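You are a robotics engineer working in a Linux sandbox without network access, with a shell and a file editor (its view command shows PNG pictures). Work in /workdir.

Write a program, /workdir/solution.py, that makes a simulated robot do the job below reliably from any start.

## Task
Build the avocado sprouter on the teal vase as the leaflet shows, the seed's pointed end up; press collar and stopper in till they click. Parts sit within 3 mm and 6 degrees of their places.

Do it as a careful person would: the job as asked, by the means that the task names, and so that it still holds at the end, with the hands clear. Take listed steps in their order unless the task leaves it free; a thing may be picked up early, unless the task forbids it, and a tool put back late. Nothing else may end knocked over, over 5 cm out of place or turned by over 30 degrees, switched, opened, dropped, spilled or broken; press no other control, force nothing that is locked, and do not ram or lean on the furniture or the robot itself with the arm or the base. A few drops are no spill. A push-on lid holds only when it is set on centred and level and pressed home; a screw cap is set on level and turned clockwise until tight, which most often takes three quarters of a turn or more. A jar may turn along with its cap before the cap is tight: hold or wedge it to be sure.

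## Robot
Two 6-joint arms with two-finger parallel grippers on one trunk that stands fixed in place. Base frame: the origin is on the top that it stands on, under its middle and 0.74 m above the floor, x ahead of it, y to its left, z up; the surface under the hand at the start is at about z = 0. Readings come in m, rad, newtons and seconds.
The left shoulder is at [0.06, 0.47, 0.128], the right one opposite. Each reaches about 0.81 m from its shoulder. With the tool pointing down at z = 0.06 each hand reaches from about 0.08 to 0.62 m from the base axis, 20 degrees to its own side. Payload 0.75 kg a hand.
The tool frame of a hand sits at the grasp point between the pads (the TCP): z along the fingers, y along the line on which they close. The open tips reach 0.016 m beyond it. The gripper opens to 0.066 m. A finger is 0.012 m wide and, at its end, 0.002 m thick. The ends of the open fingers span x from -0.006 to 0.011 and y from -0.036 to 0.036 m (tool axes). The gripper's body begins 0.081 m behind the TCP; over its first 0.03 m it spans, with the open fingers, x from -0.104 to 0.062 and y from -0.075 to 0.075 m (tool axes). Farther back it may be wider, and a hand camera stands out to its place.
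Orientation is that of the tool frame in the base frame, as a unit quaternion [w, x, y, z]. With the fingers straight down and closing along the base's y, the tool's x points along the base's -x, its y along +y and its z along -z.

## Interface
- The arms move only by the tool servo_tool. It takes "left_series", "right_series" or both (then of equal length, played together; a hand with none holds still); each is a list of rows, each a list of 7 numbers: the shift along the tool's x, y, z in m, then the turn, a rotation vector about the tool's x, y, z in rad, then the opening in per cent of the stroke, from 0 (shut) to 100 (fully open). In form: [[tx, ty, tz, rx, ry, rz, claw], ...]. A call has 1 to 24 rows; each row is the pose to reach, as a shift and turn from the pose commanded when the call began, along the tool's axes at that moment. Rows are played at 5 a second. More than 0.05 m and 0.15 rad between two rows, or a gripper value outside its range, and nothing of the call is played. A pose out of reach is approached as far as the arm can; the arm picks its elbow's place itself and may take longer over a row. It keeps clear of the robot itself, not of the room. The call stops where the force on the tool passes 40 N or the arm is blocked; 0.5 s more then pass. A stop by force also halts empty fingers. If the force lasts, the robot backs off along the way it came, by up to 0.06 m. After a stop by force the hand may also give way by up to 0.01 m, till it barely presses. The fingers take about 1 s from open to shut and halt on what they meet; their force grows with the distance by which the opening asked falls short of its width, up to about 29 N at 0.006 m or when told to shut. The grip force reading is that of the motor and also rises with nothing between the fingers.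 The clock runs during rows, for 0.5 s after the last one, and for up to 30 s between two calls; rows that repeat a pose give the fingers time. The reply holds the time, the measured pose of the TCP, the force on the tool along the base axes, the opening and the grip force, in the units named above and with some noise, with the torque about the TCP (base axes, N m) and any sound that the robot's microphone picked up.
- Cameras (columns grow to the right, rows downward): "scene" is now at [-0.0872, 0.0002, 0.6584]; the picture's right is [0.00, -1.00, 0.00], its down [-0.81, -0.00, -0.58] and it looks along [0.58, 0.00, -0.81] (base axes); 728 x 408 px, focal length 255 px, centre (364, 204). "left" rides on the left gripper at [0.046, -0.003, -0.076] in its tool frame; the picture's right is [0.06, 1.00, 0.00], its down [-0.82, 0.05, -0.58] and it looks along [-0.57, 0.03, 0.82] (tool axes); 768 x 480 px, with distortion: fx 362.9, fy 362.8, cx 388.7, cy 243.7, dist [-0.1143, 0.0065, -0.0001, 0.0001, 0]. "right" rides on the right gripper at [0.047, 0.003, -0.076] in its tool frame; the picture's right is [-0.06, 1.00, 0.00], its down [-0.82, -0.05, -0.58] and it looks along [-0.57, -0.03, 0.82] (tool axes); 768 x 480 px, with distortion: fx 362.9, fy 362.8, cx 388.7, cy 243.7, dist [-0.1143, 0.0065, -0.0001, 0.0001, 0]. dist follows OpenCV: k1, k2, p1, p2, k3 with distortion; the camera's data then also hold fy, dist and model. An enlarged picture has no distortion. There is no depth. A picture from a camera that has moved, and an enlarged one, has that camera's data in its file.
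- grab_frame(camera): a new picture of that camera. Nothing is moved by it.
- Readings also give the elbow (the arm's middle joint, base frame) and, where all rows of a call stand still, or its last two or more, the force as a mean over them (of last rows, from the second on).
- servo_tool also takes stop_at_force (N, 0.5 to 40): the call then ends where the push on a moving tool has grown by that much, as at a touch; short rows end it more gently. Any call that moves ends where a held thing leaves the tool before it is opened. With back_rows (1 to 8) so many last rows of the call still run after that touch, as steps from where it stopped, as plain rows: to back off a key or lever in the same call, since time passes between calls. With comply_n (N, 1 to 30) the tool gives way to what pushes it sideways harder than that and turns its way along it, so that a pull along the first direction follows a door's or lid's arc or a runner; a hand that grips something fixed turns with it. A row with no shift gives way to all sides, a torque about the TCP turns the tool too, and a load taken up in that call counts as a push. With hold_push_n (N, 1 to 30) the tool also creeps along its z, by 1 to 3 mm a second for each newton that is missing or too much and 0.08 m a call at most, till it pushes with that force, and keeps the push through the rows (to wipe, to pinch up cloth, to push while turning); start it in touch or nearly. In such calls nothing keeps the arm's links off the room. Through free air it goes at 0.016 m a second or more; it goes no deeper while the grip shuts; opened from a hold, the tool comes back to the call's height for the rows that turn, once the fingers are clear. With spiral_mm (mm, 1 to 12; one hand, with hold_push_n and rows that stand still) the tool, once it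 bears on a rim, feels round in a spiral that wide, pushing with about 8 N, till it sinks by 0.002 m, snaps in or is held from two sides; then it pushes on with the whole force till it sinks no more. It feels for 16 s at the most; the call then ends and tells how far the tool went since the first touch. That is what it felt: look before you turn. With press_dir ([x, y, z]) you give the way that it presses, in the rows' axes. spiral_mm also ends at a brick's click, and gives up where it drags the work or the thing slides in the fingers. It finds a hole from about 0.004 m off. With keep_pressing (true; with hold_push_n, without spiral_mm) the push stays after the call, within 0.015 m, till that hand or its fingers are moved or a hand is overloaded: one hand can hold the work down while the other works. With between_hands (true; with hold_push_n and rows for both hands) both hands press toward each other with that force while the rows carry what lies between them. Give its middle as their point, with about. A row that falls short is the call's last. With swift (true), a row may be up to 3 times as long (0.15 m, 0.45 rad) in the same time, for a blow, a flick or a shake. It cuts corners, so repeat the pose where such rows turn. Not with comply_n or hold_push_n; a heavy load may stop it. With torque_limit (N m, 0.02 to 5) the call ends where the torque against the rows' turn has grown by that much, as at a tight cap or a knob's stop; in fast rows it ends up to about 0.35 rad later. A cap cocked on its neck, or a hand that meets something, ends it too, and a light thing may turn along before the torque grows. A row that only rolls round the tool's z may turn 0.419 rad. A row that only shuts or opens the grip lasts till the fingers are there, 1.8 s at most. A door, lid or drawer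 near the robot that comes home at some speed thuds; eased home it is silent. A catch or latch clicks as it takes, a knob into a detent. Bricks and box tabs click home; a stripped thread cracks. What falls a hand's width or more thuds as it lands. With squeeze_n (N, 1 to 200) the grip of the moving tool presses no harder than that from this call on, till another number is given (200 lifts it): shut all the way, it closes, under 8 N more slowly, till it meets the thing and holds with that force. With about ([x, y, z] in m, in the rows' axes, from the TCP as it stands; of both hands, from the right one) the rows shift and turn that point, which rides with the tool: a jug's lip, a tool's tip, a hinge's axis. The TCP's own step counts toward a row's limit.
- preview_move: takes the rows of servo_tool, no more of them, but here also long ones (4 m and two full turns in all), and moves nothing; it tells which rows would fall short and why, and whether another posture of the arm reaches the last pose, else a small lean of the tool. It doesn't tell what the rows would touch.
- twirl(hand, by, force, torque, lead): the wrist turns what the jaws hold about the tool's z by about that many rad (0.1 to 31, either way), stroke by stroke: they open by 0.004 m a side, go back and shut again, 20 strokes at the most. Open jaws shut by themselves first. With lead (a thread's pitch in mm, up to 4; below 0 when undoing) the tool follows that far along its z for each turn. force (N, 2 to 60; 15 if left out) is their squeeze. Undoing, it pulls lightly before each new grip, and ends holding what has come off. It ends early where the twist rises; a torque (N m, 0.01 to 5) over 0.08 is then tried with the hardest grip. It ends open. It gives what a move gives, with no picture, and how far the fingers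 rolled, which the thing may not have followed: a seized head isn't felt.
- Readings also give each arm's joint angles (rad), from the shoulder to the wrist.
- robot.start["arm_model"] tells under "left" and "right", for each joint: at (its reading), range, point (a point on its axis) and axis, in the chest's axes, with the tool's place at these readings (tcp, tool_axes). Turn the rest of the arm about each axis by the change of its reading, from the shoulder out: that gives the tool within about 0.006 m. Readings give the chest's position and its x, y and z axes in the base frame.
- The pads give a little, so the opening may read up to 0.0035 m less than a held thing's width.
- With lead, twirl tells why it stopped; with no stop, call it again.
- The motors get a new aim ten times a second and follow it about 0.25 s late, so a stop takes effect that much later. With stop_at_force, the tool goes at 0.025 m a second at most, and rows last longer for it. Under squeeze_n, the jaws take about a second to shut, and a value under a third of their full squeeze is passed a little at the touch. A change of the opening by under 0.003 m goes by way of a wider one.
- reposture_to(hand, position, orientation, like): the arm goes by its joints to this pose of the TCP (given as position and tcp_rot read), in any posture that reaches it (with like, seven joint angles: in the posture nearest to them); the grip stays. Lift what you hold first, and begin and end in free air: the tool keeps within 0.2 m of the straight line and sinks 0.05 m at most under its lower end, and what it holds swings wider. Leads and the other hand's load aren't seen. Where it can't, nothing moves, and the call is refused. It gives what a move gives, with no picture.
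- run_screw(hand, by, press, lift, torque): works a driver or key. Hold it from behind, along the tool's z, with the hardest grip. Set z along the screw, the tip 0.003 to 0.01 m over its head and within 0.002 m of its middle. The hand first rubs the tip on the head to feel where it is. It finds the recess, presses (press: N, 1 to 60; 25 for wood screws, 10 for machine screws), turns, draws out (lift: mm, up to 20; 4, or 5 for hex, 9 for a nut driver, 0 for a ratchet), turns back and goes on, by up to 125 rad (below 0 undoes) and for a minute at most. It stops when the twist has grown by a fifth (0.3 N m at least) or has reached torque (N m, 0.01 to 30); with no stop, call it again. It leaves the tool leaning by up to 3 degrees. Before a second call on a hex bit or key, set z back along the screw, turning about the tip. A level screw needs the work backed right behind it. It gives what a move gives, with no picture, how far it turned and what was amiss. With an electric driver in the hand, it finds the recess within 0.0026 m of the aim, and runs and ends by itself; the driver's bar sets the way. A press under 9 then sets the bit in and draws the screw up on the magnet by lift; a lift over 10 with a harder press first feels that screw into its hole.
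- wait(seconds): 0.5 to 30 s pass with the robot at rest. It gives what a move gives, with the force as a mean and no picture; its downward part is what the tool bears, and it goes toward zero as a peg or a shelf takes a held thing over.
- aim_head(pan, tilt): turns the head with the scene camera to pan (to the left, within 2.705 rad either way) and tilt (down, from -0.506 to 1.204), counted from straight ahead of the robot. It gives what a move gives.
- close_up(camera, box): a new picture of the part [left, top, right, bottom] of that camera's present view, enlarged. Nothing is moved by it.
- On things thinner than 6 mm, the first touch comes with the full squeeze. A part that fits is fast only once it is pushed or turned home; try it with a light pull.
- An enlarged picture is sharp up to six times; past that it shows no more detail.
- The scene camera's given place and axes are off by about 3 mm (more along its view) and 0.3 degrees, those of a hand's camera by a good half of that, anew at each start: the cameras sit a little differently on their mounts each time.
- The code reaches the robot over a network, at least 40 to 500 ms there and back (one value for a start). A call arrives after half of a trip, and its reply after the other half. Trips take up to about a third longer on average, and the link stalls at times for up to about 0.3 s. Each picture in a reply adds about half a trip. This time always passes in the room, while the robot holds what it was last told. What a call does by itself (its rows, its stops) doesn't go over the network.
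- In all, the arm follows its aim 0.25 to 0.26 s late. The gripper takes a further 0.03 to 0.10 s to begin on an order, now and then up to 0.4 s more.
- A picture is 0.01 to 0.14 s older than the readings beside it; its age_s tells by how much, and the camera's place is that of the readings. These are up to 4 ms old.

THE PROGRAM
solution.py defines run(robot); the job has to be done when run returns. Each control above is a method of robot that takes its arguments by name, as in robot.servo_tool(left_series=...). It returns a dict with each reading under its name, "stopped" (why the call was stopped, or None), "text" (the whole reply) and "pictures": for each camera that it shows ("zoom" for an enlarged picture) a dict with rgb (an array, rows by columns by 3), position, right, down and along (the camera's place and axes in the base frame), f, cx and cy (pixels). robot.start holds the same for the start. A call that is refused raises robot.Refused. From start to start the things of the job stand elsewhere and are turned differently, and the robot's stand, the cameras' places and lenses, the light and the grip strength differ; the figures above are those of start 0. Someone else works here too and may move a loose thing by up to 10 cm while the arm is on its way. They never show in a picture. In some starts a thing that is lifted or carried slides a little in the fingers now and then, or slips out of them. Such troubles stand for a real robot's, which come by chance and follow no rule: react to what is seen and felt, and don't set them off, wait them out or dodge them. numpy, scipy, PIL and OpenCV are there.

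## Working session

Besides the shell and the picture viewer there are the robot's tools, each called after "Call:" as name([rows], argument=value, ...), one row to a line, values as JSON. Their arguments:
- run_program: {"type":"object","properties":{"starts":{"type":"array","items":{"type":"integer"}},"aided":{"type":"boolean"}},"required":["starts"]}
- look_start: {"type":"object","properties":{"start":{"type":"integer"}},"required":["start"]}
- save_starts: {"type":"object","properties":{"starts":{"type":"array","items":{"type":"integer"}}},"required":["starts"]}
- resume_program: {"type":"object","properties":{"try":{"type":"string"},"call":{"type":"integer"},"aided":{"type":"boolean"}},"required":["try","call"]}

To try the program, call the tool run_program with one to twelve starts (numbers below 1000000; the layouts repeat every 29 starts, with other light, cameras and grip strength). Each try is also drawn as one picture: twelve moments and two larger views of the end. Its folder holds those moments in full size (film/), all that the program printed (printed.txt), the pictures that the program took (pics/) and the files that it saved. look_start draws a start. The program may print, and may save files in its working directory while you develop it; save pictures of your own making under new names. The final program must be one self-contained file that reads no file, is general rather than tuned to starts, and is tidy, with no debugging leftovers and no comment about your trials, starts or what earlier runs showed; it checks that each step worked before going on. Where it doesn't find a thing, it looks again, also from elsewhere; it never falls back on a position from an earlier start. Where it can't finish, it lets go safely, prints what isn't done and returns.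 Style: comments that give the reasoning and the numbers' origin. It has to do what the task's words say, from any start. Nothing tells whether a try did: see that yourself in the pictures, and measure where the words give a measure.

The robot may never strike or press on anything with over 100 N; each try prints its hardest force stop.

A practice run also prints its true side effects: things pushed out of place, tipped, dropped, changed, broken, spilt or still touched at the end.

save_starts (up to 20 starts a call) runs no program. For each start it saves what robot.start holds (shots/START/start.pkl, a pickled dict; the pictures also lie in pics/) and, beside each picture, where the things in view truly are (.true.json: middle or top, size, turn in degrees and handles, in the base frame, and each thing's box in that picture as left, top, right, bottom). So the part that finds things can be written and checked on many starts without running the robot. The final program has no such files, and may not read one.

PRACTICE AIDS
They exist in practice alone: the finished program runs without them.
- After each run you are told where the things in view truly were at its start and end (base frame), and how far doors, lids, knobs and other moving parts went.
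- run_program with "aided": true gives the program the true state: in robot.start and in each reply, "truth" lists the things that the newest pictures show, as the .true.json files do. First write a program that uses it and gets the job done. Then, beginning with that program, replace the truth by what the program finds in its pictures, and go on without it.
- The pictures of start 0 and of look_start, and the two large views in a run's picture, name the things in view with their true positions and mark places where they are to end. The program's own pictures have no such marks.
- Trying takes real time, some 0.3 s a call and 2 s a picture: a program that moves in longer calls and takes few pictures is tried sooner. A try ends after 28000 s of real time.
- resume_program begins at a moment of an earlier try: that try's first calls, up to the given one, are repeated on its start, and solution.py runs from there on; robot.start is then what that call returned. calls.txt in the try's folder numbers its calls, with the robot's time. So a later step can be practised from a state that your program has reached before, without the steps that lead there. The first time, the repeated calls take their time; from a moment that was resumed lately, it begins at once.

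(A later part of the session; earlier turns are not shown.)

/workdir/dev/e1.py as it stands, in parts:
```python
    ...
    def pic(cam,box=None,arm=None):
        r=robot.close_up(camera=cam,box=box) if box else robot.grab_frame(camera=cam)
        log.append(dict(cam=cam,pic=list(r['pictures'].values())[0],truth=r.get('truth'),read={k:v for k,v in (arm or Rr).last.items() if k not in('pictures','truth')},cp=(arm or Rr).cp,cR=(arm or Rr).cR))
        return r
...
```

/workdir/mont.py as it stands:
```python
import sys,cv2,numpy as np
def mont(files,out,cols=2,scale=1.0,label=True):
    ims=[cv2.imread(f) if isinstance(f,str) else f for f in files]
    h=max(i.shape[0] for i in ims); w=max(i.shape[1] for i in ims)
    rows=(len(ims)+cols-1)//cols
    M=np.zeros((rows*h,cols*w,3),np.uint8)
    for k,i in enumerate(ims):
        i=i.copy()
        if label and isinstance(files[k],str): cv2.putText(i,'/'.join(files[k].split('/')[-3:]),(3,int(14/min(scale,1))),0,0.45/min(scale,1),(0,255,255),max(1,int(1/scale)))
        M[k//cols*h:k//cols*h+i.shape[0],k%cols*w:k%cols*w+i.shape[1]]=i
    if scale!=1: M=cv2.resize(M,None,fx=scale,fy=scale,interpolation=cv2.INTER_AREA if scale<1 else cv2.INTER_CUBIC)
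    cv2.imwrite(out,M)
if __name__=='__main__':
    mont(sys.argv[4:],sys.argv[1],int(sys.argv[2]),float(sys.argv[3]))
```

```bash
cd /workdir; D=$(ls -d runs/* | tail -1); ls -la $D; cut -c1-420 $D/printed.txt | sed -n '1p;22,32p'; tail -n 89 $D/printed.txt | cut -c1-200
```

```text
total 105180
drwxr-xr-x 4 agent agent      4096 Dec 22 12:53 .
drwxr-xr-x 4 agent agent      4096 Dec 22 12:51 ..
-rw-r--r-- 1 agent agent      4047 Jan  1  1970 calls.txt
drwxr-xr-x 2 agent agent      4096 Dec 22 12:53 film
-rw-r--r-- 1 agent agent   1303847 Jan  1  1970 film.png
-rw-r--r-- 1 agent agent 106341180 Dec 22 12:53 log.pkl
drwxr-xr-x 2 agent agent     12288 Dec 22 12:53 pics
-rw-r--r-- 1 agent agent     17206 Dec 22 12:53 printed.txt
-rw-r--r-- 1 agent agent      3304 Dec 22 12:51 solution.py
/workdir/runs/005_start0 True
dict_keys(['stopped', 'text', 'taken', 'truth', 'pictures'])
[{'name': 'sprouting vase', 'centre': [0.332, 0.074, 0.056], 'size': [0.094, 0.094, 0.112], 'yaw': 119.0, 'tilt': 0, 'foot_top_z': [0.0, 0.112]}, {'name': 'seed cradle', 'centre': [0.438, -0.219, 0.01], 'size': [0.046, 0.046, 0.019], 'yaw': 23.0, 'tilt': 0, 'foot_top_z': [0.0, 0.019]}, {'name': 'avocado seed', 'centre': [0.149, -0.231, 0.022], 'size': [0.033, 0.033, 0.044], 'yaw': 28.0, 'tilt': 0, 'foot_top_z': [0.0,
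[{'name': 'sprouting vase', 'centre': [0.332, 0.074, 0.056], 'size': [0.094, 0.094, 0.112], 'yaw': 119.0, 'tilt': 0, 'foot_top_z': [0.0, 0.112]}, {'name': 'seed cradle', 'centre': [0.438, -0.219, 0.01], 'size': [0.046, 0.046, 0.019], 'yaw': 23.0, 'tilt': 0, 'foot_top_z': [0.0, 0.019]}, {'name': 'avocado seed', 'centre': [0.149, -0.231, 0.022], 'size': [0.033, 0.033, 0.044], 'yaw': 28.0, 'tilt': 0, 'foot_top_z': [0.0,
{'stopped': None, 'text': 'right hand would fall short: row 1, 2 (row 1: joint 5 at its end (1 is at the shoulder); short by 0.106 m and 0.0 rad; no clear posture reaches the last pose from here)', 'right hand would fall short': 'row 1, 2 (row 1: joint 5 at its end (1 is at the shoulder); short by 0.106 m and 0.0 rad; no clear posture reaches the last pose from here)', 'truth': [{'name': 'sprouting vase', 'centre': [
 cmd [ 300. -250.  200.] err [-2.8 -2.   0.7] rot [ 0.23  0.34 -0.11] F [-2.7 -3.7 -1.5] q [ 0.74  -0.117  0.     1.796  0.007  1.464  0.74 ]
 cmd [ 300. -250.  100.] err [0.9 2.7 6.7] rot [ 0.8  -0.34 -0.11] F [0.2 1.  1.7] q [ 0.742 -0.026  0.     2.019  0.007  1.136  0.74 ]
 cmd [ 300. -200.   60.] err [-0.4 -3.8  1.8] rot [ 0.01  0.26 -0.61] F [-4.6 -4.3  0.8] q [ 0.836  0.143  0.     1.97   0.003  1.031 -0.028]
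 cmd [ 300. -200.  150.] err [-0.3 -1.6 -6.9] rot [-0.69  0.43 -0.59] F [ 1.   0.1 -4. ] q [ 0.843  0.049  0.     1.798 -0.002  1.311 -0.894]
 cmd [ 300. -200.  150.] err [-0.4 -0.5 -3.9] rot [-0.47  0.35 -0.16] F [ 2.2  2.5 -1.9] q [0.845 0.045 0.    1.792 0.    1.314 1.721]
 cmd [ 200. -150.  120.] err [1.8 0.8 1.4] rot [ 0.11 -0.23 -0.46] F [1.3 2.  0.3] q [ 1.155  0.031  0.     1.895 -0.003  1.211  1.166]
 cmd [ 200. -150.  120.] err [0.5 0.  0. ] rot [-0.14 -0.21 -0.25] F [-0.3 -1.3 -0.4] q [ 1.159  0.031  0.     1.901 -0.005  1.21   0.119]
 cmd [ 300. -250.  200.] err [-2.8 -2.   0.7] rot [ 0.23  0.34 -0.11] F [-2.7 -3.7 -1.5] q [ 0.74  -0.117  0.     1.796  0.007  1.464  0.74 ]
 cmd [ 300. -250.  100.] err [0.9 2.7 6.7] rot [ 0.8  -0.34 -0.11] F [0.2 1.  1.7] q [ 0.742 -0.026  0.     2.019  0.007  1.136  0.74 ]
 cmd [ 300. -200.   60.] err [-0.4 -3.8  1.8] rot [ 0.01  0.26 -0.61] F [-4.6 -4.3  0.8] q [ 0.836  0.143  0.     1.97   0.003  1.031 -0.028]
 cmd [ 300. -200.  150.] err [-0.3 -1.6 -6.9] rot [-0.69  0.43 -0.59] F [ 1.   0.1 -4. ] q [ 0.843  0.049  0.     1.798 -0.002  1.311 -0.894]
 cmd [ 300. -200.  150.] err [-0.4 -0.5 -3.9] rot [-0.47  0.35 -0.16] F [ 2.2  2.5 -1.9] q [0.845 0.045 0.    1.792 0.    1.314 1.721]
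 cmd [ 200. -150.  120.] err [1.8 0.8 1.4] rot [ 0.11 -0.23 -0.46] F [1.3 2.  0.3] q [ 1.155  0.031  0.     1.895 -0.003  1.211  1.166]
 cmd [ 200. -150.  120.] err [0.5 0.  0. ] rot [-0.14 -0.21 -0.25] F [-0.3 -1.3 -0.4] q [ 1.159  0.031  0.     1.901 -0.005  1.21   0.119]
 cmd [ 200. -150.  120.] err [ 0.1 -0.4  0.6] rot [ 0.36 -0.47  0.14] F [-2.6 -7.1 -0.4] q [1.136 0.361 0.    1.525 0.038 1.77  0.084]
 cmd [ 200. -150.  120.] err [ 1.5 -0.2 -1.9] rot [-0.33 -0.12 -0.26] F [ 3.   5.7 -0.1] q [ 1.203 -0.237  0.     2.302 -0.155  0.569  0.265]
 cmd [ 250. -150.  150.] err [-0.  -2.2  1. ] rot [ 0.24 -0.02 -0.26] F [-1.6 -6.  -1.6] q [ 1.257  0.108  0.     1.759 -0.433  1.388  0.319]
 cmd [ 250. -150.  150.] err [0.4 0.  2.9] rot [ 0.29 -0.63 -0.17] F [-2.2 -2.3 -0.5] q [ 0.813  0.112  0.     1.745  0.428  1.395 -0.333]
 cmd [210.   0. 180.] err [-2.1 -1.3  1.4] rot [ 0.07 -0.36  0.  ] F [-2.  -7.  -1.3] q [ 1.267  0.482  0.     1.04  -0.003  1.618  0.218]
 cmd [332.  74. 200.] err [-65.5 -38.7 -11.1] rot [-0.2  -0.11 -0.41] F [-2.1 -5.7 -1.1] q [ 1.185  0.887  0.     0.283 -0.003  1.976  0.141]
 cmd [332.  74. 270.] err [-65.8 -39.  -78.5] rot [ 0.02 -0.26 -0.25] F [-2.1 -2.2 -1.7] q [ 1.185  0.895  0.     0.257 -0.003  1.99   0.14 ]
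 cmd [332.  74. 200.] err [-65.6 -39.5 -90.1] rot [-1.38  0.23  0.11] F [ 6.3 15.4  1.8] q [ 1.185  0.761  0.     0.794 -0.005  1.613  1.182]
 cmd [332.  74. 200.] err [-65.2 -39.5 -86.2] rot [-1.18  0.02 -0.67] F [ 0.7  1.6 -1.8] q [ 1.185  0.756  0.     0.787 -0.007  1.616 -0.901]
 cmd [332.  74. 180.] err [-65.3 -39.6 -86.9] rot [-1.24  0.08  0.16] F [ 6.2 13.1 -0.2] q [ 1.185  0.757  0.     0.853 -0.005  1.552  0.133]
ax0 cmd [333.5  74.  180. ] err [-66.8 -39.8 -87.1] rot [-1.24  0.08  0.16] F [ 2.   3.7 -0.5] q [ 1.185  0.757  0.     0.855 -0.007  1.55   0.134]
ax0 cmd [335.  74. 180.] err [-66.9 -39.7 -84.7] rot [-1.02 -0.06  0.  ] F [-1.6 -3.5 -2.8] q [ 1.182  0.756  0.     0.848 -0.007  1.553  0.134]
ax0 cmd [336.5  74.  180. ] err [-66.8 -39.3 -82.7] rot [-0.71 -0.15 -0.1 ] F [-2.9 -5.4 -3. ] q [ 1.18   0.756  0.     0.843 -0.007  1.555  0.133]
ax0 cmd [338.  74. 180.] err [-66.6 -39.6 -82.5] rot [-0.71 -0.15 -0.1 ] F [-3.8 -4.3 -2.2] q [ 1.176  0.756  0.     0.843 -0.007  1.555  0.129]
ax0 cmd [339.5  74.  180. ] err [-66.9 -40.1 -81.8] rot [-0.61 -0.09  0.  ] F [-2.9 -6.6 -1.9] q [ 1.175  0.756  0.     0.84  -0.007  1.557  0.127]
ax0 cmd [341.  74. 180.] err [-66.9 -39.3 -78.6] rot [-0.24 -0.27  0.  ] F [-3.9 -9.1 -1.9] q [ 1.171  0.756  0.     0.831 -0.007  1.56   0.124]
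ax0 cmd [342.5  74.  180. ] err [-65.5 -39.1 -75.9] rot [-0.03 -0.41  0.  ] F [ -5.  -11.   -1.9] q [ 1.168  0.757  0.     0.819 -0.007  1.566  0.119]
ax0 cmd [344.  74. 180.] err [-66.5 -38.7 -75.8] rot [-0.03 -0.41  0.  ] F [-4.3 -9.8 -1.3] q [ 1.168  0.761  0.     0.813 -0.007  1.567  0.119]
ax0 cmd [342.5  74.  180. ] err [-64.6 -38.8 -75.9] rot [-0.03 -0.41  0.  ] F [-2.5 -6.  -0.3] q [ 1.166  0.761  0.     0.812 -0.007  1.567  0.119]
ax0 cmd [341.  74. 180.] err [-63.2 -38.8 -77.4] rot [-0.13 -0.47  0.  ] F [2.3 4.6 1.9] q [ 1.166  0.761  0.     0.817 -0.007  1.566  0.119]
ax0 cmd [339.5  74.  180. ] err [-63.1 -39.2 -79.3] rot [-0.4  -0.23  0.  ] F [3.  6.5 1.7] q [ 1.168  0.761  0.     0.822 -0.007  1.564  0.12 ]
ax0 cmd [338.  74. 180.] err [-62.9 -40.1 -82.8] rot [-0.71 -0.15 -0.1 ] F [4.5 8.1 0.4] q [ 1.169  0.761  0.     0.833 -0.007  1.557  0.122]
ax0 cmd [336.5  74.  180. ] err [-63.1 -40.7 -85.8] rot [-1.08  0.04 -0.1 ] F [ 5.4 11.2  1. ] q [ 1.173  0.761  0.     0.843 -0.007  1.553  0.126]
ax0 cmd [335.  74. 180.] err [-62.7 -40.2 -85.8] rot [-1.08  0.04 -0.1 ] F [2.7 5.9 0.4] q [ 1.175  0.761  0.     0.845 -0.007  1.553  0.127]
ax0 cmd [333.5  74.  180. ] err [-63.  -41.  -88.1] rot [-1.24  0.08 -0.1 ] F [ 5.8 13.   0.2] q [ 1.176  0.761  0.     0.852 -0.007  1.55   0.131]
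ax0 cmd [332.  74. 180.] err [-63.1 -41.3 -90.1] rot [-1.39  0.12 -0.1 ] F [ 5.9 12.3  0.4] q [ 1.18   0.759  0.     0.862 -0.007  1.545  0.134]
ax0 cmd [330.5  74.  180. ] err [-62.6 -40.8 -89.9] rot [-1.39  0.12 -0.1 ] F [ 5.7 12.8  0.5] q [ 1.182  0.759  0.     0.862 -0.007  1.545  0.136]
ax0 cmd [329.  74. 180.] err [-63.1 -40.1 -89.6] rot [-1.34  0.02 -0.1 ] F [ 6.  11.9  1.4] q [ 1.185  0.757  0.     0.862 -0.007  1.545  0.14 ]
ax0 cmd [327.5  74.  180. ] err [-62.4 -40.6 -89.7] rot [-1.39  0.12 -0.1 ] F [ 6.2 13.8  0.2] q [ 1.187  0.754  0.     0.869 -0.007  1.543  0.141]
ax0 cmd [326.  74. 180.] err [-63.1 -40.6 -90.1] rot [-1.39  0.12 -0.1 ] F [ 4.8 13.8  0.9] q [ 1.19   0.75   0.     0.878 -0.007  1.538  0.143]
ax0 cmd [327.5  74.  180. ] err [-64.7 -40.7 -89.8] rot [-1.39  0.12 -0.1 ] F [ 3.6  9.2 -0.2] q [ 1.19   0.749  0.     0.878 -0.007  1.538  0.143]
ax0 cmd [329.  74. 180.] err [-66.  -40.7 -89.1] rot [-1.34  0.02 -0.1 ] F [-0.4 -2.6 -3.6] q [ 1.19   0.749  0.     0.878 -0.007  1.538  0.143]
ax0 cmd [330.5  74.  180. ] err [-67.4 -40.6 -88.6] rot [-1.34  0.02 -0.1 ] F [-1.  -2.2 -3.3] q [ 1.19   0.749  0.     0.878 -0.007  1.539  0.143]
ax0 cmd [332.  74. 180.] err [-67.  -40.3 -86.2] rot [-1.18 -0.02 -0.1 ] F [-1.1 -2.5 -2.8] q [ 1.187  0.747  0.     0.871 -0.007  1.543  0.14 ]
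ax1 cmd [332.   75.5 180. ] err [-66.6 -40.6 -81.5] rot [-0.71 -0.15 -0.1 ] F [-2.4 -7.8 -2.4] q [ 1.187  0.747  0.     0.855 -0.007  1.55   0.14 ]
ax1 cmd [332.  77. 180.] err [-65.6 -40.1 -77. ] rot [-0.18 -0.37 -0.1 ] F [-3.1 -6.3 -2. ] q [ 1.187  0.747  0.     0.84  -0.007  1.557  0.14 ]
ax1 cmd [332.   78.5 180. ] err [-65.  -40.3 -75.9] rot [-0.13 -0.47 -0.1 ] F [ -4.1 -11.3  -1.8] q [ 1.187  0.752  0.     0.826 -0.007  1.562  0.14 ]
ax1 cmd [332.  80. 180.] err [-64.5 -40.3 -76.2] rot [-0.03 -0.41 -0.1 ] F [ -5.2 -11.5  -1.4] q [ 1.187  0.761  0.     0.813 -0.007  1.567  0.141]
ax1 cmd [332.   81.5 180. ] err [-64.  -40.8 -76.2] rot [-0.13 -0.47 -0.1 ] F [ -5.2 -11.8  -2.6] q [ 1.187  0.766  0.     0.801 -0.007  1.573  0.141]
ax1 cmd [332.  83. 180.] err [-63.6 -41.  -75.7] rot [-0.13 -0.47 -0.1 ] F [ -4.3 -11.6  -2. ] q [ 1.187  0.777  0.     0.784 -0.007  1.583  0.141]
ax1 cmd [332.   84.5 180. ] err [-63.3 -41.4 -75.8] rot [-0.13 -0.47 -0.1 ] F [ -5.  -11.4  -2. ] q [ 1.187  0.782  0.     0.773 -0.007  1.587  0.141]
ax1 cmd [332.  86. 180.] err [-63.6 -40.7 -75.4] rot [-0.03 -0.41 -0.1 ] F [ -3.6 -11.   -2.8] q [ 1.189  0.794  0.     0.75  -0.007  1.597  0.143]
ax1 cmd [332.   84.5 180. ] err [-63.7 -39.9 -77.9] rot [-0.28 -0.43 -0.1 ] F [2.3 6.6 1.2] q [ 1.189  0.794  0.     0.756 -0.007  1.593  0.143]
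ax1 cmd [332.  83. 180.] err [-64.6 -39.8 -82.1] rot [-0.71 -0.15 -0.1 ] F [3.2 6.7 0. ] q [ 1.189  0.794  0.     0.771 -0.009  1.588  0.143]
ax1 cmd [332.   81.5 180. ] err [-64.7 -39.5 -86. ] rot [-1.02 -0.06 -0.1 ] F [ 4.4 11.4  0.2] q [ 1.189  0.794  0.     0.782 -0.009  1.583  0.143]
ax1 cmd [332.  80. 180.] err [-65.4 -39.2 -89. ] rot [-1.49  0.06 -0.1 ] F [ 5.8 14.9  1.1] q [ 1.189  0.794  0.     0.792 -0.009  1.578  0.143]
ax1 cmd [332.   78.5 180. ] err [-65.7 -39.2 -90.7] rot [-1.49  0.06 -0.1 ] F [ 5.2 15.1  0.8] q [ 1.189  0.787  0.     0.813 -0.009  1.567  0.141]
ax1 cmd [332.  77. 180.] err [-66.1 -38.3 -90.1] rot [-1.49  0.06 -0.1 ] F [ 5.6 15.1  0.9] q [ 1.189  0.784  0.     0.817 -0.009  1.566  0.141]
ax1 cmd [332.   75.5 180. ] err [-66.8 -39.  -89.2] rot [-1.49  0.06  0.  ] F [ 4.9 14.3  0.8] q [ 1.189  0.768  0.     0.841 -0.009  1.555  0.141]
ax1 cmd [332.  74. 180.] err [-66.2 -39.3 -89.3] rot [-1.49  0.06 -0.1 ] F [ 5.5 14.9  1.3] q [ 1.187  0.763  0.     0.853 -0.009  1.55   0.14 ]
ax1 cmd [332.   72.5 180. ] err [-66.6 -39.  -89.6] rot [-1.39  0.12  0.  ] F [ 5.  14.4  0.4] q [ 1.187  0.756  0.     0.867 -0.009  1.543  0.14 ]
ax1 cmd [332.  71. 180.] err [-65.8 -39.  -89.8] rot [-1.39  0.12 -0.1 ] F [ 5.9 13.9 -0.1] q [ 1.183  0.75   0.     0.878 -0.009  1.539  0.138]
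ax1 cmd [332.   69.5 180. ] err [-65.3 -39.4 -89.9] rot [-1.39  0.12 -0.1 ] F [ 5.7 13.6  0.2] q [ 1.182  0.742  0.     0.894 -0.009  1.531  0.136]
ax1 cmd [332.  68. 180.] err [-65.8 -39.1 -89.5] rot [-1.39  0.12 -0.1 ] F [ 5.8 13.5  0.5] q [ 1.182  0.735  0.     0.904 -0.009  1.527  0.134]
ax1 cmd [332.   69.5 180. ] err [-65.8 -40.7 -89.2] rot [-1.39  0.12 -0.1 ] F [ 0.  -0.8 -3.1] q [ 1.182  0.733  0.     0.906 -0.009  1.525  0.134]
ax1 cmd [332.  71. 180.] err [-65.3 -40.9 -86.1] rot [-1.12 -0.12 -0.1 ] F [-1.5 -3.4 -2.8] q [ 1.182  0.733  0.     0.897 -0.009  1.529  0.134]
ax1 cmd [332.   72.5 180. ] err [-64.3 -40.2 -79.5] rot [-0.44 -0.39 -0.1 ] F [-3.2 -8.1 -1.8] q [ 1.182  0.731  0.     0.876 -0.009  1.539  0.136]
ax1 cmd [332.  74. 180.] err [-63.6 -40.2 -75.4] rot [-0.13 -0.47 -0.1 ] F [ -4.4 -10.8  -2.2] q [ 1.182  0.735  0.     0.859 -0.009  1.548  0.136]
ax2 cmd [332.   74.  181.5] err [-63.7 -40.4 -76.7] rot [-0.28 -0.43 -0.1 ] F [ -3.9 -10.3  -2.8] q [ 1.182  0.735  0.     0.859 -0.009  1.55   0.136]
ax2 cmd [332.  74. 183.] err [-63.9 -40.6 -77.4] rot [-0.28 -0.43 -0.1 ] F [-3.7 -9.9 -2. ] q [ 1.182  0.735  0.     0.853 -0.009  1.557  0.136]
ax2 cmd [332.   74.  184.5] err [-64.  -40.8 -78.7] rot [-0.28 -0.43 -0.1 ] F [-3.3 -9.7 -3.3] q [ 1.182  0.735  0.     0.853 -0.009  1.559  0.136]
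ax2 cmd [332.  74. 186.] err [-64.  -40.9 -79.7] rot [-0.44 -0.39 -0.1 ] F [-3.  -9.4 -2.7] q [ 1.182  0.735  0.     0.852 -0.009  1.56   0.136]
ax2 cmd [332.   74.  187.5] err [-63.9 -41.1 -80.2] rot [-0.44 -0.39 -0.1 ] F [-2.9 -8.5 -2.6] q [ 1.182  0.735  0.     0.848 -0.009  1.566  0.136]
ax2 cmd [332.  74. 189.] err [-64.4 -41.2 -80. ] rot [-0.5  -0.29 -0.1 ] F [-3.1 -7.9 -2.9] q [ 1.182  0.735  0.     0.843 -0.009  1.571  0.136]
ax2 cmd [332.   74.  190.5] err [-63.9 -40.3 -76.4] rot [-0.28 -0.43 -0.1 ] F [ -4.6 -11.4  -2.1] q [ 1.182  0.735  0.     0.827 -0.009  1.581  0.136]
ax2 cmd [332.  74. 192.] err [-64.1 -40.2 -76.8] rot [-0.28 -0.43 -0.1 ] F [ -3.8 -10.1  -1.5] q [ 1.182  0.735  0.     0.822 -0.009  1.587  0.136]
ax2 cmd [332.   74.  190.5] err [-64.1 -40.  -75.3] rot [-0.28 -0.43 -0.1 ] F [-1.9 -5.6 -1. ] q [ 1.182  0.735  0.     0.822 -0.009  1.587  0.136]
ax2 cmd [332.  74. 189.] err [-63.6 -39.8 -75.2] rot [-0.13 -0.47 -0.1 ] F [1.7 5.2 2.7] q [ 1.182  0.735  0.     0.826 -0.009  1.581  0.136]
ax2 cmd [332.   74.  187.5] err [-63.6 -39.5 -74. ] rot [-0.07 -0.57 -0.1 ] F [0.2 1.2 2.1] q [ 1.182  0.737  0.     0.826 -0.009  1.58   0.136]
ax2 cmd [332.  74. 186.] err [-63.5 -38.8 -73.8] rot [ 0.03 -0.51 -0.1 ] F [1.2 3.2 2.2] q [ 1.182  0.737  0.     0.829 -0.009  1.571  0.136]
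ax2 cmd [332.   74.  184.5] err [-63.6 -39.2 -75.3] rot [ 0.09 -0.61 -0.1 ] F [2.  3.5 2. ] q [ 1.182  0.737  0.     0.838 -0.009  1.564  0.136]
ax2 cmd [332.  74. 183.] err [-63.7 -39.4 -75.5] rot [-0.13 -0.47 -0.1 ] F [1.8 4.4 2.1] q [ 1.182  0.737  0.     0.843 -0.009  1.56   0.136]
ax2 cmd [332.   74.  181.5] err [-63.9 -39.9 -77.1] rot [-0.28 -0.43 -0.1 ] F [1.7 5.8 2.2] q [ 1.182  0.737  0.     0.853 -0.009  1.553  0.136]
ax2 cmd [332.  74. 180.] err [-63.8 -39.8 -76.6] rot [-0.13 -0.47  0.  ] F [2.9 5.6 2.2] q [ 1.183  0.737  0.     0.857 -0.009  1.548  0.136]
ax2 cmd [332.   74.  178.5] err [-63.7 -39.5 -75.4] rot [-0.13 -0.47  0.  ] F [0.8 3.1 1.7] q [ 1.183  0.737  0.     0.857 -0.009  1.546  0.136]
ax2 cmd [332.  74. 177.] err [-63.5 -38.8 -74.6] rot [ 0.03 -0.51  0.  ] F [1.  3.9 2.3] q [ 1.183  0.738  0.     0.86  -0.009  1.539  0.136]
ax2 cmd [332.   74.  175.5] err [-63.7 -39.2 -75. ] rot [-0.07 -0.57  0.  ] F [2.  3.4 3.4] q [ 1.183  0.738  0.     0.866 -0.009  1.538  0.136]
ax2 cmd [332.  74. 174.] err [-64.  -39.7 -77.1] rot [-0.28 -0.43  0.  ] F [2.1 5.4 1.5] q [ 1.183  0.738  0.     0.876 -0.009  1.529  0.136]
ax2 cmd [332.   74.  175.5] err [-64.  -39.9 -78.7] rot [-0.28 -0.43  0.  ] F [-0.5 -2.9 -1.5] q [ 1.183  0.738  0.     0.878 -0.009  1.529  0.136]
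ax2 cmd [332.  74. 177.] err [-64.  -40.2 -80.1] rot [-0.34 -0.33  0.  ] F [-0.8 -4.1 -0.9] q [ 1.183  0.738  0.     0.876 -0.009  1.531  0.136]
ax2 cmd [332.   74.  178.5] err [-64.5 -40.7 -79.7] rot [-0.44 -0.39  0.  ] F [-2.9 -7.4 -2. ] q [ 1.183  0.738  0.     0.871 -0.009  1.539  0.136]
ax2 cmd [332.  74. 180.] err [-64.5 -40.9 -80.9] rot [-0.5  -0.29  0.  ] F [-2.2 -7.  -1.7] q [ 1.183  0.738  0.     0.871 -0.009  1.541  0.136]
```

```bash
cd /workdir; python3 - <<'E'
import pickle,cv2
from mont import mont
st,log=pickle.load(open('runs/005_start0/log.pkl','rb'))
mont([log[i]['pic']['rgb'][...,::-1] for i in (1,3,6,7,12,16,17,25)],'/tmp/v/a.png',2,0.85)
E
```

```text
(no output)
```

View /tmp/v/a.png

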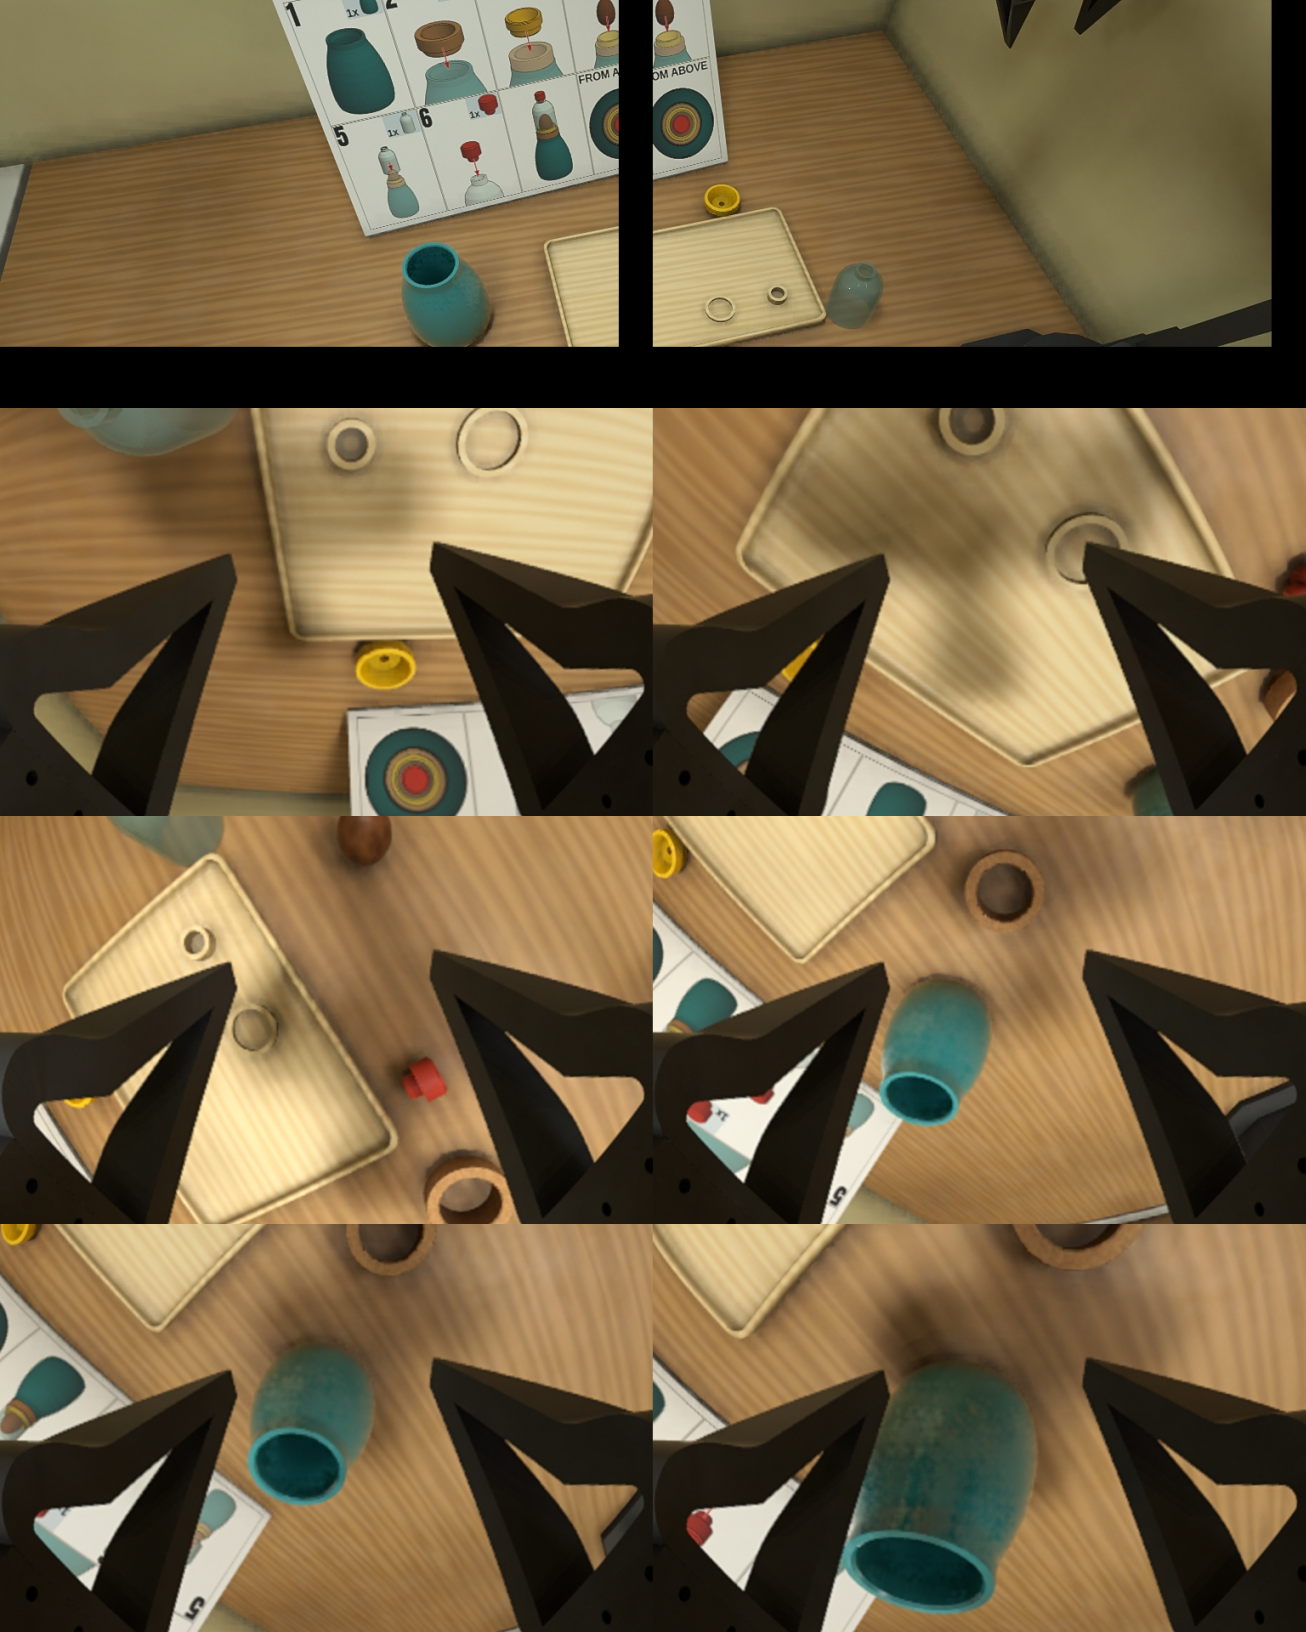

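```bash
cd /workdir; cat > dev/loc0.py <<'E'
import numpy as np, cv2, pickle, time
from scipy.spatial.transform import Rotation as Rot
def quat(q): return Rot.from_quat([q[1],q[2],q[3],q[0]]).as_matrix()
def rv(w): return Rot.from_rotvec(w).as_matrix()
class View:
    def __init__(s,pic):
        R=np.array([pic['right'],pic['down'],pic['along']]).T
        u,_,vt=np.linalg.svd(R); s.R=u@vt; s.p=np.array(pic['position'],float)
        s.f=np.array([pic['f'],pic.get('fy',pic['f'])]); s.c=np.array([pic['cx'],pic['cy']])-0.5
        s.dist=np.array(pic['dist']) if 'dist' in pic else None
        s.rgb=pic['rgb']; s.h,s.w=s.rgb.shape[:2]
    def project(s,X,p=None,R=None):
        p=s.p if p is None else p; R=s.R if R is None else R
        c=(X-p)@R; z=np.maximum(c[...,2],1e-3); x=c[...,0]/z; y=c[...,1]/z
        if s.dist is not None:
            k1,k2,p1,p2,k3=s.dist; r2=np.minimum(x*x+y*y,3.5); g=1+r2*(k1+r2*(k2+r2*k3))
            x,y=x*g+2*p1*x*y+p2*(r2+2*x*x), y*g+p1*(r2+2*y*y)+2*p2*x*y
        return np.stack([x,y],-1)*s.f+s.c
X0,Y0,RES=-0.1,-0.6,0.001
def grid(x0,x1,y0,y1,res,z=0):
    x,y=np.meshgrid(np.arange(x0,x1-1e-9,res),np.arange(y0,y1-1e-9,res),indexing='ij'); return np.stack([x,y,0*x+z],-1)
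def remap(im,uv): return cv2.remap(im,uv.astype(np.float32),None,cv2.INTER_LINEAR,borderMode=cv2.BORDER_CONSTANT)
def wood(rgb):
    c=cv2.GaussianBlur(rgb,(0,0),1.2).astype(np.float32)+1
    a=np.log(c[...,0]/c[...,1]); b=np.log(c[...,1]/c[...,2])
    m=(c[...,0]>55)&(a>0.2)&(a<0.5)&(b>0.3)&(b<0.9)
    m[:2]=m[-2:]=0; m[:,:2]=m[:,-2:]=0
    return cv2.erode(m.astype(np.uint8),np.ones((7,7))).astype(np.float32)
def band(g,m,s1,s2):
    def nb(x,s): return cv2.GaussianBlur(x*m,(0,0),s)/np.maximum(cv2.GaussianBlur(m,(0,0),s),1e-3)
    b=nb(g,s1)-nb(g,s2)
    return b/np.sqrt(nb(b*b,s2*3)+0.005**2)*m
def gray(v): return np.log(v.rgb.astype(np.float32).sum(2)+10)
def make_map(views):
    G=grid(X0,0.8,Y0,0.6,RES); acc=0;w=0
    for v in views:
        uv=v.project(G); m=(remap(wood(v.rgb),uv)>0.99).astype(np.float32)
        acc=acc+band(remap(gray(v),uv),m,1.2,5); w=w+m
    return acc/np.maximum(w,1),(w>0).astype(np.float32)
def ortho(v,p,R,res,half):
    c=p+R[:,2]*p[2]*0.8; c=np.round(c/0.002)*0.002
    G=grid(c[0]-half,c[0]+half,c[1]-half,c[1]+half,res); uv=v.project(G,p,R)
    m=(remap(v.m,uv)>0.99).astype(np.float32)
    return G,band(remap(v.g,uv),m,0.0012/res,0.005/res),m
def refine(M,v,p,R,blurs=(2,1,0)):
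    for bl in blurs:
        G,b,m=ortho(v,p,R,0.001,min(0.3,1.3*p[2]))
        A=M[0]
        if bl: b=cv2.GaussianBlur(b,(0,0),bl); A=cv2.GaussianBlur(A,(0,0),bl)
        S=np.dstack([A,*np.gradient(A,RES),M[1]]).astype(np.float32)
        m=cv2.erode(m,np.ones((5,5)))[::3,::3]>0; P=G[::3,::3][m]; t=b[::3,::3][m]; d0=(P-p)@R
        for it in range(12):
            d=d0@R.T; lam=-p[2]/d[:,2]; Q=p+d*lam[:,None]
            s=remap(S,((Q[None,:,1::-1]-[Y0,X0])/RES))[0]
            g=np.c_[s[:,1],s[:,2],-(s[:,1]*d[:,0]+s[:,2]*d[:,1])/d[:,2]]
            J=np.c_[g,np.cross(Q-p,g)]; r=t-s[:,0]; ok=s[:,3]>0.99; w=ok/(1+(r/0.7)**2)
            H=(J*w[:,None]).T@J; dx=np.linalg.solve(H+np.eye(6),(J*w[:,None]).T@r)*1.3
            p=p+dx[:3]; R=rv(dx[3:])@R
    return p,R,np.corrcoef(t[ok],s[ok,0])[0,1],np.sqrt(np.diag(np.linalg.inv(H)))*np.std(r[ok])*3
def search(M,v,piv,p0,R0,rng=6,step=2):
    A=M[0][::2,::2]; best=[]
    G,b,m=ortho(v,p0,R0,0.002,0.24)
    Ap=cv2.copyMakeBorder(A,200,200,200,200,cv2.BORDER_CONSTANT)
    i0=int(round((G[0,0,0]-X0)/0.002))+200; j0=int(round((G[0,0,1]-Y0)/0.002))+200; n=b.shape[0];k=12
    W=Ap[i0-k:i0+n+k,j0-k:j0+b.shape[1]+k]
    src=np.float32([[0,0],[n-1,0],[0,n-1],[n-1,n-1]]); P=np.array([G[int(y),int(x)] for x,y in src])
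    a=np.radians(np.arange(-rng,rng+.1,step))
    for w in np.stack(np.meshgrid(a,a,a),-1).reshape(-1,3):
        D=rv(w); p=piv+D@(p0-piv); d=(P-p0)@D.T; Q=p+d*(-p[2]/d[:,2:])
        Hm=cv2.getPerspectiveTransform(src,np.float32((Q[:,1::-1]-G[0,0,1::-1])/0.002))
        c=cv2.matchTemplate(W,cv2.warpPerspective(b,Hm,b.shape[::-1]),cv2.TM_CCORR)
        _,mx,_,loc=cv2.minMaxLoc(c); best.append((mx/m.sum(),p+[(loc[1]-k)*0.002,(loc[0]-k)*0.002,0],D@R0))
    best.sort(key=lambda t:-t[0]); return best
if __name__=='__main__':
    import sys
    np.set_printoptions(precision=2,suppress=True,linewidth=200)
    st,log=pickle.load(open(sys.argv[1]+'/log.pkl','rb'))
    M=make_map([View(l['pic']) for l in log[1:5]]); cv2.imwrite('/tmp/v/map.png',np.clip(128+50*M[0],0,255)[::-1,::-1])
    out=[]; E={}
    for i,l in enumerate(log):
        if l['cam']=='scene': continue
        v=View(l['pic']); v.m=wood(v.rgb); v.g=gray(v); tp=np.array(l['read'][l['cam']+'_position']); t0=time.time()
        res=None
        if l['cam'] in E:
            D,dp=E[l['cam']]; res=refine(M,v,tp+dp+D@(v.p-tp),D@v.R)
        if res is None or res[2]<0.6:
            b=search(M,v,tp,v.p,v.R); res=max([refine(M,v,*x[1:]) for x in b[:3]]+([res] if res else []),key=lambda r:r[2])
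        p,R,c,sd=res; D=R@v.R.T; dp=p+D@(tp-v.p)-tp
        if c>0.5: E[l['cam']]=D,dp
        out.append(dict(i=i,cam=l['cam'],c=c,D=D,dp=dp,read=l['read'],cp=l['cp'],cR=l['cR'],sd=sd))
        if i<50: print(i,tp,'c%.2f'%c,'dp',dp*1e3,'rot',np.degrees(Rot.from_matrix(D).as_rotvec()),'sd',sd[:3].max().round(4)*1e3,'%.1f'%(time.time()-t0))
    pickle.dump((st['arm_model'],out),open(sys.argv[1]+'/loc.pkl','wb'))
E
python3 dev/loc0.py runs/005_start0
```

```text
5 [ 0.3  -0.25  0.2 ] c0.92 dp [ 4.27 -0.45 -0.14] rot [-4.29 -3.02 -1.45] sd 0.3 3.0
6 [ 0.3  -0.25  0.11] c0.96 dp [ 3.57  0.8  -0.54] rot [-4.01 -2.77 -0.08] sd 0.4 0.2
7 [ 0.3  -0.2   0.06] c0.96 dp [ 3.73  0.23 -1.25] rot [-3.51 -2.96  0.49] sd 0.5 0.2
8 [ 0.3  -0.2   0.14] c0.86 dp [ 4.79 -1.22 -1.03] rot [-3.87 -3.32 -0.64] sd 0.5 0.3
9 [ 0.3  -0.2   0.15] c0.95 dp [ 3.88  2.2  -0.49] rot [-3.93 -3.3  -0.64] sd 0.3 0.3
10 [ 0.2  -0.15  0.12] c0.89 dp [ 4.77  1.22 -2.23] rot [-2.77 -4.29 -0.27] sd 0.5 3.4
11 [ 0.2  -0.15  0.12] c0.90 dp [ 5.7  -0.6  -2.02] rot [-2.7  -4.19 -0.25] sd 0.5 0.4
12 [ 0.2  -0.15  0.12] c0.92 dp [ 6.24  0.67 -1.58] rot [-3.62 -5.58 -0.01] sd 0.4 3.0
13 [ 0.2  -0.15  0.12] c0.80 dp [-1.17  0.73 -1.37] rot [-2.28 -2.68 -0.04] sd 1.4 2.0
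14 [ 0.25 -0.15  0.15] c0.93 dp [5.37 6.29 4.1 ] rot [-1.14 -5.3  -0.38] sd 0.6 2.5
15 [ 0.25 -0.15  0.15] c0.87 dp [ 1.58 -5.89 -8.01] rot [-4.85 -2.43 -0.14] sd 0.6 2.7
16 [ 0.21 -0.    0.18] c0.89 dp [ 3.17  4.15 -3.68] rot [-2.41 -4.64 -2.14] sd 0.4 2.8
17 [0.27 0.04 0.19] c0.94 dp [ -2.53  -1.09 -17.4 ] rot [-4.91 -3.18 -3.9 ] sd 0.3 2.8
18 [0.27 0.04 0.19] c0.94 dp [-1.88  1.69 -6.22] rot [-2.51 -3.95 -4.04] sd 0.3 2.6
19 [0.27 0.03 0.11] c0.88 dp [ 1.01  5.22 -3.43] rot [-2.85 -4.48 -2.05] sd 0.6 2.0
20 [0.27 0.03 0.11] c0.91 dp [ 2.53  2.87 -3.75] rot [-2.77 -4.47 -2.07] sd 0.4 0.2
21 [0.27 0.03 0.09] c0.90 dp [ 2.02  6.27 -3.66] rot [-2.85 -4.55 -1.87] sd 0.6 0.2
22 [0.27 0.03 0.09] c0.89 dp [ 2.08  6.51 -3.88] rot [-2.87 -4.56 -1.87] sd 0.5 0.2
23 [0.27 0.03 0.1 ] c0.90 dp [ 1.97  6.42 -3.67] rot [-2.92 -4.48 -1.93] sd 0.6 0.2
24 [0.27 0.03 0.1 ] c0.91 dp [ 2.13  6.41 -3.8 ] rot [-2.86 -4.52 -1.94] sd 0.5 0.2
25 [0.27 0.03 0.1 ] c0.90 dp [ 2.03  5.33 -3.97] rot [-2.82 -4.54 -1.88] sd 0.5 0.2
26 [0.27 0.03 0.1 ] c0.90 dp [ 1.91  6.44 -3.73] rot [-2.95 -4.43 -1.98] sd 0.5 0.2
27 [0.27 0.03 0.1 ] c0.92 dp [ 1.82  6.24 -3.88] rot [-2.85 -4.48 -1.98] sd 0.5 0.2
28 [0.28 0.03 0.1 ] c0.92 dp [ 1.89  5.26 -3.89] rot [-2.84 -4.42 -2.  ] sd 0.5 0.2
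29 [0.28 0.04 0.1 ] c0.92 dp [ 1.89  5.41 -3.99] rot [-2.82 -4.44 -1.99] sd 0.5 0.2
30 [0.28 0.04 0.1 ] c0.91 dp [ 1.87  5.28 -4.  ] rot [-2.85 -4.42 -2.01] sd 0.4 0.2
31 [0.28 0.04 0.1 ] c0.91 dp [ 1.87  6.53 -3.96] rot [-2.88 -4.43 -2.  ] sd 0.5 0.2
32 [0.28 0.03 0.1 ] c0.91 dp [ 1.8   6.63 -3.94] rot [-2.89 -4.48 -1.99] sd 0.5 0.2
33 [0.28 0.03 0.1 ] c0.92 dp [ 2.05  5.09 -3.83] rot [-2.93 -4.41 -1.95] sd 0.5 0.2
34 [0.27 0.03 0.09] c0.91 dp [ 2.03  6.99 -4.05] rot [-2.92 -4.49 -1.91] sd 0.6 0.2
35 [0.27 0.03 0.09] c0.90 dp [ 1.8   7.05 -3.93] rot [-2.96 -4.45 -1.94] sd 0.6 0.2
36 [0.27 0.03 0.09] c0.89 dp [ 1.97  6.57 -3.77] rot [-2.94 -4.48 -1.89] sd 0.6 0.2
37 [0.27 0.03 0.09] c0.89 dp [ 1.97  7.67 -3.86] rot [-2.9  -4.57 -1.84] sd 0.6 0.2
38 [0.27 0.03 0.09] c0.89 dp [ 1.86  7.7  -3.9 ] rot [-2.95 -4.5  -1.88] sd 0.6 0.2
39 [0.27 0.03 0.09] c0.90 dp [ 1.9   6.8  -3.87] rot [-2.92 -4.51 -1.88] sd 0.6 0.2
40 [0.27 0.03 0.09] c0.90 dp [ 1.96  6.53 -3.95] rot [-2.87 -4.56 -1.85] sd 0.5 0.2
41 [0.26 0.03 0.09] c0.89 dp [ 2.25  7.92 -4.11] rot [-2.81 -4.59 -1.78] sd 0.5 0.1
42 [0.26 0.03 0.09] c0.88 dp [ 2.24  8.62 -3.91] rot [-2.84 -4.54 -1.79] sd 0.5 0.1
43 [0.26 0.03 0.09] c0.89 dp [ 1.94  7.13 -3.96] rot [-2.83 -4.57 -1.79] sd 0.6 0.2
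44 [0.26 0.03 0.09] c0.89 dp [ 1.9   6.22 -4.06] rot [-2.81 -4.58 -1.78] sd 0.5 0.1
45 [0.27 0.03 0.09] c0.90 dp [ 2.    7.1  -3.85] rot [-2.84 -4.55 -1.82] sd 0.6 0.2
46 [0.27 0.03 0.1 ] c0.90 dp [ 1.94  5.67 -3.89] rot [-2.85 -4.5  -1.92] sd 0.5 0.2
47 [0.27 0.04 0.1 ] c0.91 dp [ 2.14  5.34 -3.9 ] rot [-2.79 -4.49 -1.96] sd 0.5 0.2
48 [0.27 0.04 0.1 ] c0.91 dp [ 1.98  4.61 -3.98] rot [-2.78 -4.47 -1.98] sd 0.5 0.2
49 [0.27 0.04 0.1 ] c0.91 dp [ 1.93  4.81 -3.92] rot [-2.78 -4.49 -2.03] sd 0.5 0.2[ WARN:0@2.752] global loadsave.cpp:1063 imwrite_ Unsupported depth image for selected encoder is fallbacked to CV_8U.
```

```bash
cd /workdir; cat > dev/fit0.py <<'E'
import sys; sys.path.insert(0,'dev')
from loc0 import *
from scipy.optimize import least_squares
np.set_printoptions(precision=2,suppress=True,linewidth=200)
am,out=pickle.load(open(sys.argv[1]+'/loc.pkl','rb'))
side=sys.argv[2]; m=am[side]; I=[0,1,3,4,5,6]
at=np.array(m['at'])[I]; pt=np.array(m['point'])[I]+[0,0,.128]; ax=np.array(m['axis'])[I]; tcp=np.array(m['tcp'])+[0,0,.128]; TA=np.array(m['tool_axes']).T
def fk(q):
    R=np.eye(3); t=np.zeros(3); P=[];A=[]
    for i in range(6):
        P.append(R@pt[i]+t);A.append(R@ax[i]); D=rv(ax[i]*(q[i]-at[i])); t=t+R@(pt[i]-D@pt[i]); R=R@D
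    return R@tcp+t,R@TA,np.array(P),np.array(A)
out=[o for o in out if o['cam']==side and o['c']>0.7]
if len(sys.argv)>3: out=[o for o in out if eval(sys.argv[3])]
rows=[]
for o in out:
    q=np.array(o['read'][side+'_joint angles'])[I]; p,R,P,A=fk(q)
    o['fkerr']=(p-o['read'][side+'_position'])*1e3
    ms=[((P[1]+P[2])/2,0.8,1),((P[2]+P[4])/2,0.75,2),(P[4]+(p-P[4])*0.45,0.8,5)]
    tau=np.array([sum(np.cross(c-P[j],[0,0,-9.8*w])@A[j] for c,w,k in ms if k>=j) for j in range(6)])
    rows.append((q,p,R,tau))
print('fk err',np.abs([o['fkerr'] for o in out]).max(0))
def res(x,full=False):
    r=[]
    for o,(q,p,R,tau) in zip(out,rows):
        p2,R2,_,_=fk(q+x[:6]+x[6:12]*tau)
        p2=p2+R2@x[12:15]; R2=R2@rv(x[15:18]); W=rv(x[21:24]); p2=W@(p2-[0.2,0,0])+[0.2,0,0]+x[18:21]; R2=W@R2
        r.append(np.r_[(p+o['dp']-p2)*1e3,np.degrees(Rot.from_matrix(o['D']@R@R2.T).as_rotvec())])
    r=np.array(r)
    if full: return r
    return np.r_[(r/[.5,1,.5,.1,.1,.1]).ravel(),x/np.r_[[.05]*6,[.02]*6,[.003]*3,[.02]*3,[.005]*3,[.005]*3]]
s=least_squares(res,np.zeros(24),loss='soft_l1'); x=s.x
print('off',np.degrees(x[:6]),'comp',np.degrees(x[6:12]),'tool',x[12:15]*1e3,np.degrees(x[15:18]),'world',x[18:21]*1e3,np.degrees(x[21:]))
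r=res(x,True); print('rms',r.std(0))
for o,e in list(zip(out,r))[:40]: print(o['i'],e)
E
python3 dev/fit0.py runs/005_start0 right "o['i']<23 or o['i']%20==0"
```

```text
fk err [0.58 0.57 0.76]
off [ 1.42  0.15  0.75 -4.74  0.93  3.02] comp [-0.    0.04 -0.34 -0.22  0.65  0.  ] tool [ 0.9   0.03 -2.3 ] [ 0.03 -0.02  0.35] world [ 0.84  5.32 -4.89] [-0.27 -0.31  0.01]
rms [0.71 2.54 2.69 0.47 0.22 0.15]
5 [ 0.41 -0.13 -0.22 -0.03  0.03  0.02]
6 [ 0.42  0.72  0.22  0.01 -0.09 -0.03]
7 [ 0.92 -0.02  0.41  0.18 -0.14  0.03]
8 [-0.08 -1.17 -0.42 -0.    0.02  0.06]
9 [-0.3   0.64  0.3  -0.    0.01  0.1 ]
10 [-0.27 -1.21 -0.57  0.02 -0.15  0.07]
11 [ 0.17 -2.26 -0.45  0.04 -0.02  0.06]
12 [-0.32 -1.69  0.54 -0.03  0.04  0.  ]
13 [-1.19 -3.25  0.79 -0.45 -0.09 -0.57]
14 [ 0.26 -0.85 -0.93 -0.08  0.04  0.15]
15 [ 0.3  -3.44 -0.25  0.15 -0.03 -0.07]
16 [ 0.23  1.1  -0.15 -0.    0.03  0.08]
17 [ -2.32  -3.97 -12.38  -2.1    0.98  -0.18]
18 [-1.55 -1.21 -1.13  0.26  0.08 -0.13]
19 [-0.36  1.89  0.82  0.02  0.07  0.01]
20 [-0.08  0.37  0.34  0.01  0.04  0.05]
21 [ 0.14  3.83  0.51 -0.02 -0.01 -0.07]
22 [ 0.2   4.05  0.26 -0.05 -0.02 -0.08]
40 [ 0.02  4.07  0.17 -0.06 -0.   -0.11]
60 [ 0.2   5.18  0.08 -0.09 -0.   -0.11]
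80 [ 0.2   2.3  -0.14  0.05 -0.02 -0.01]
```

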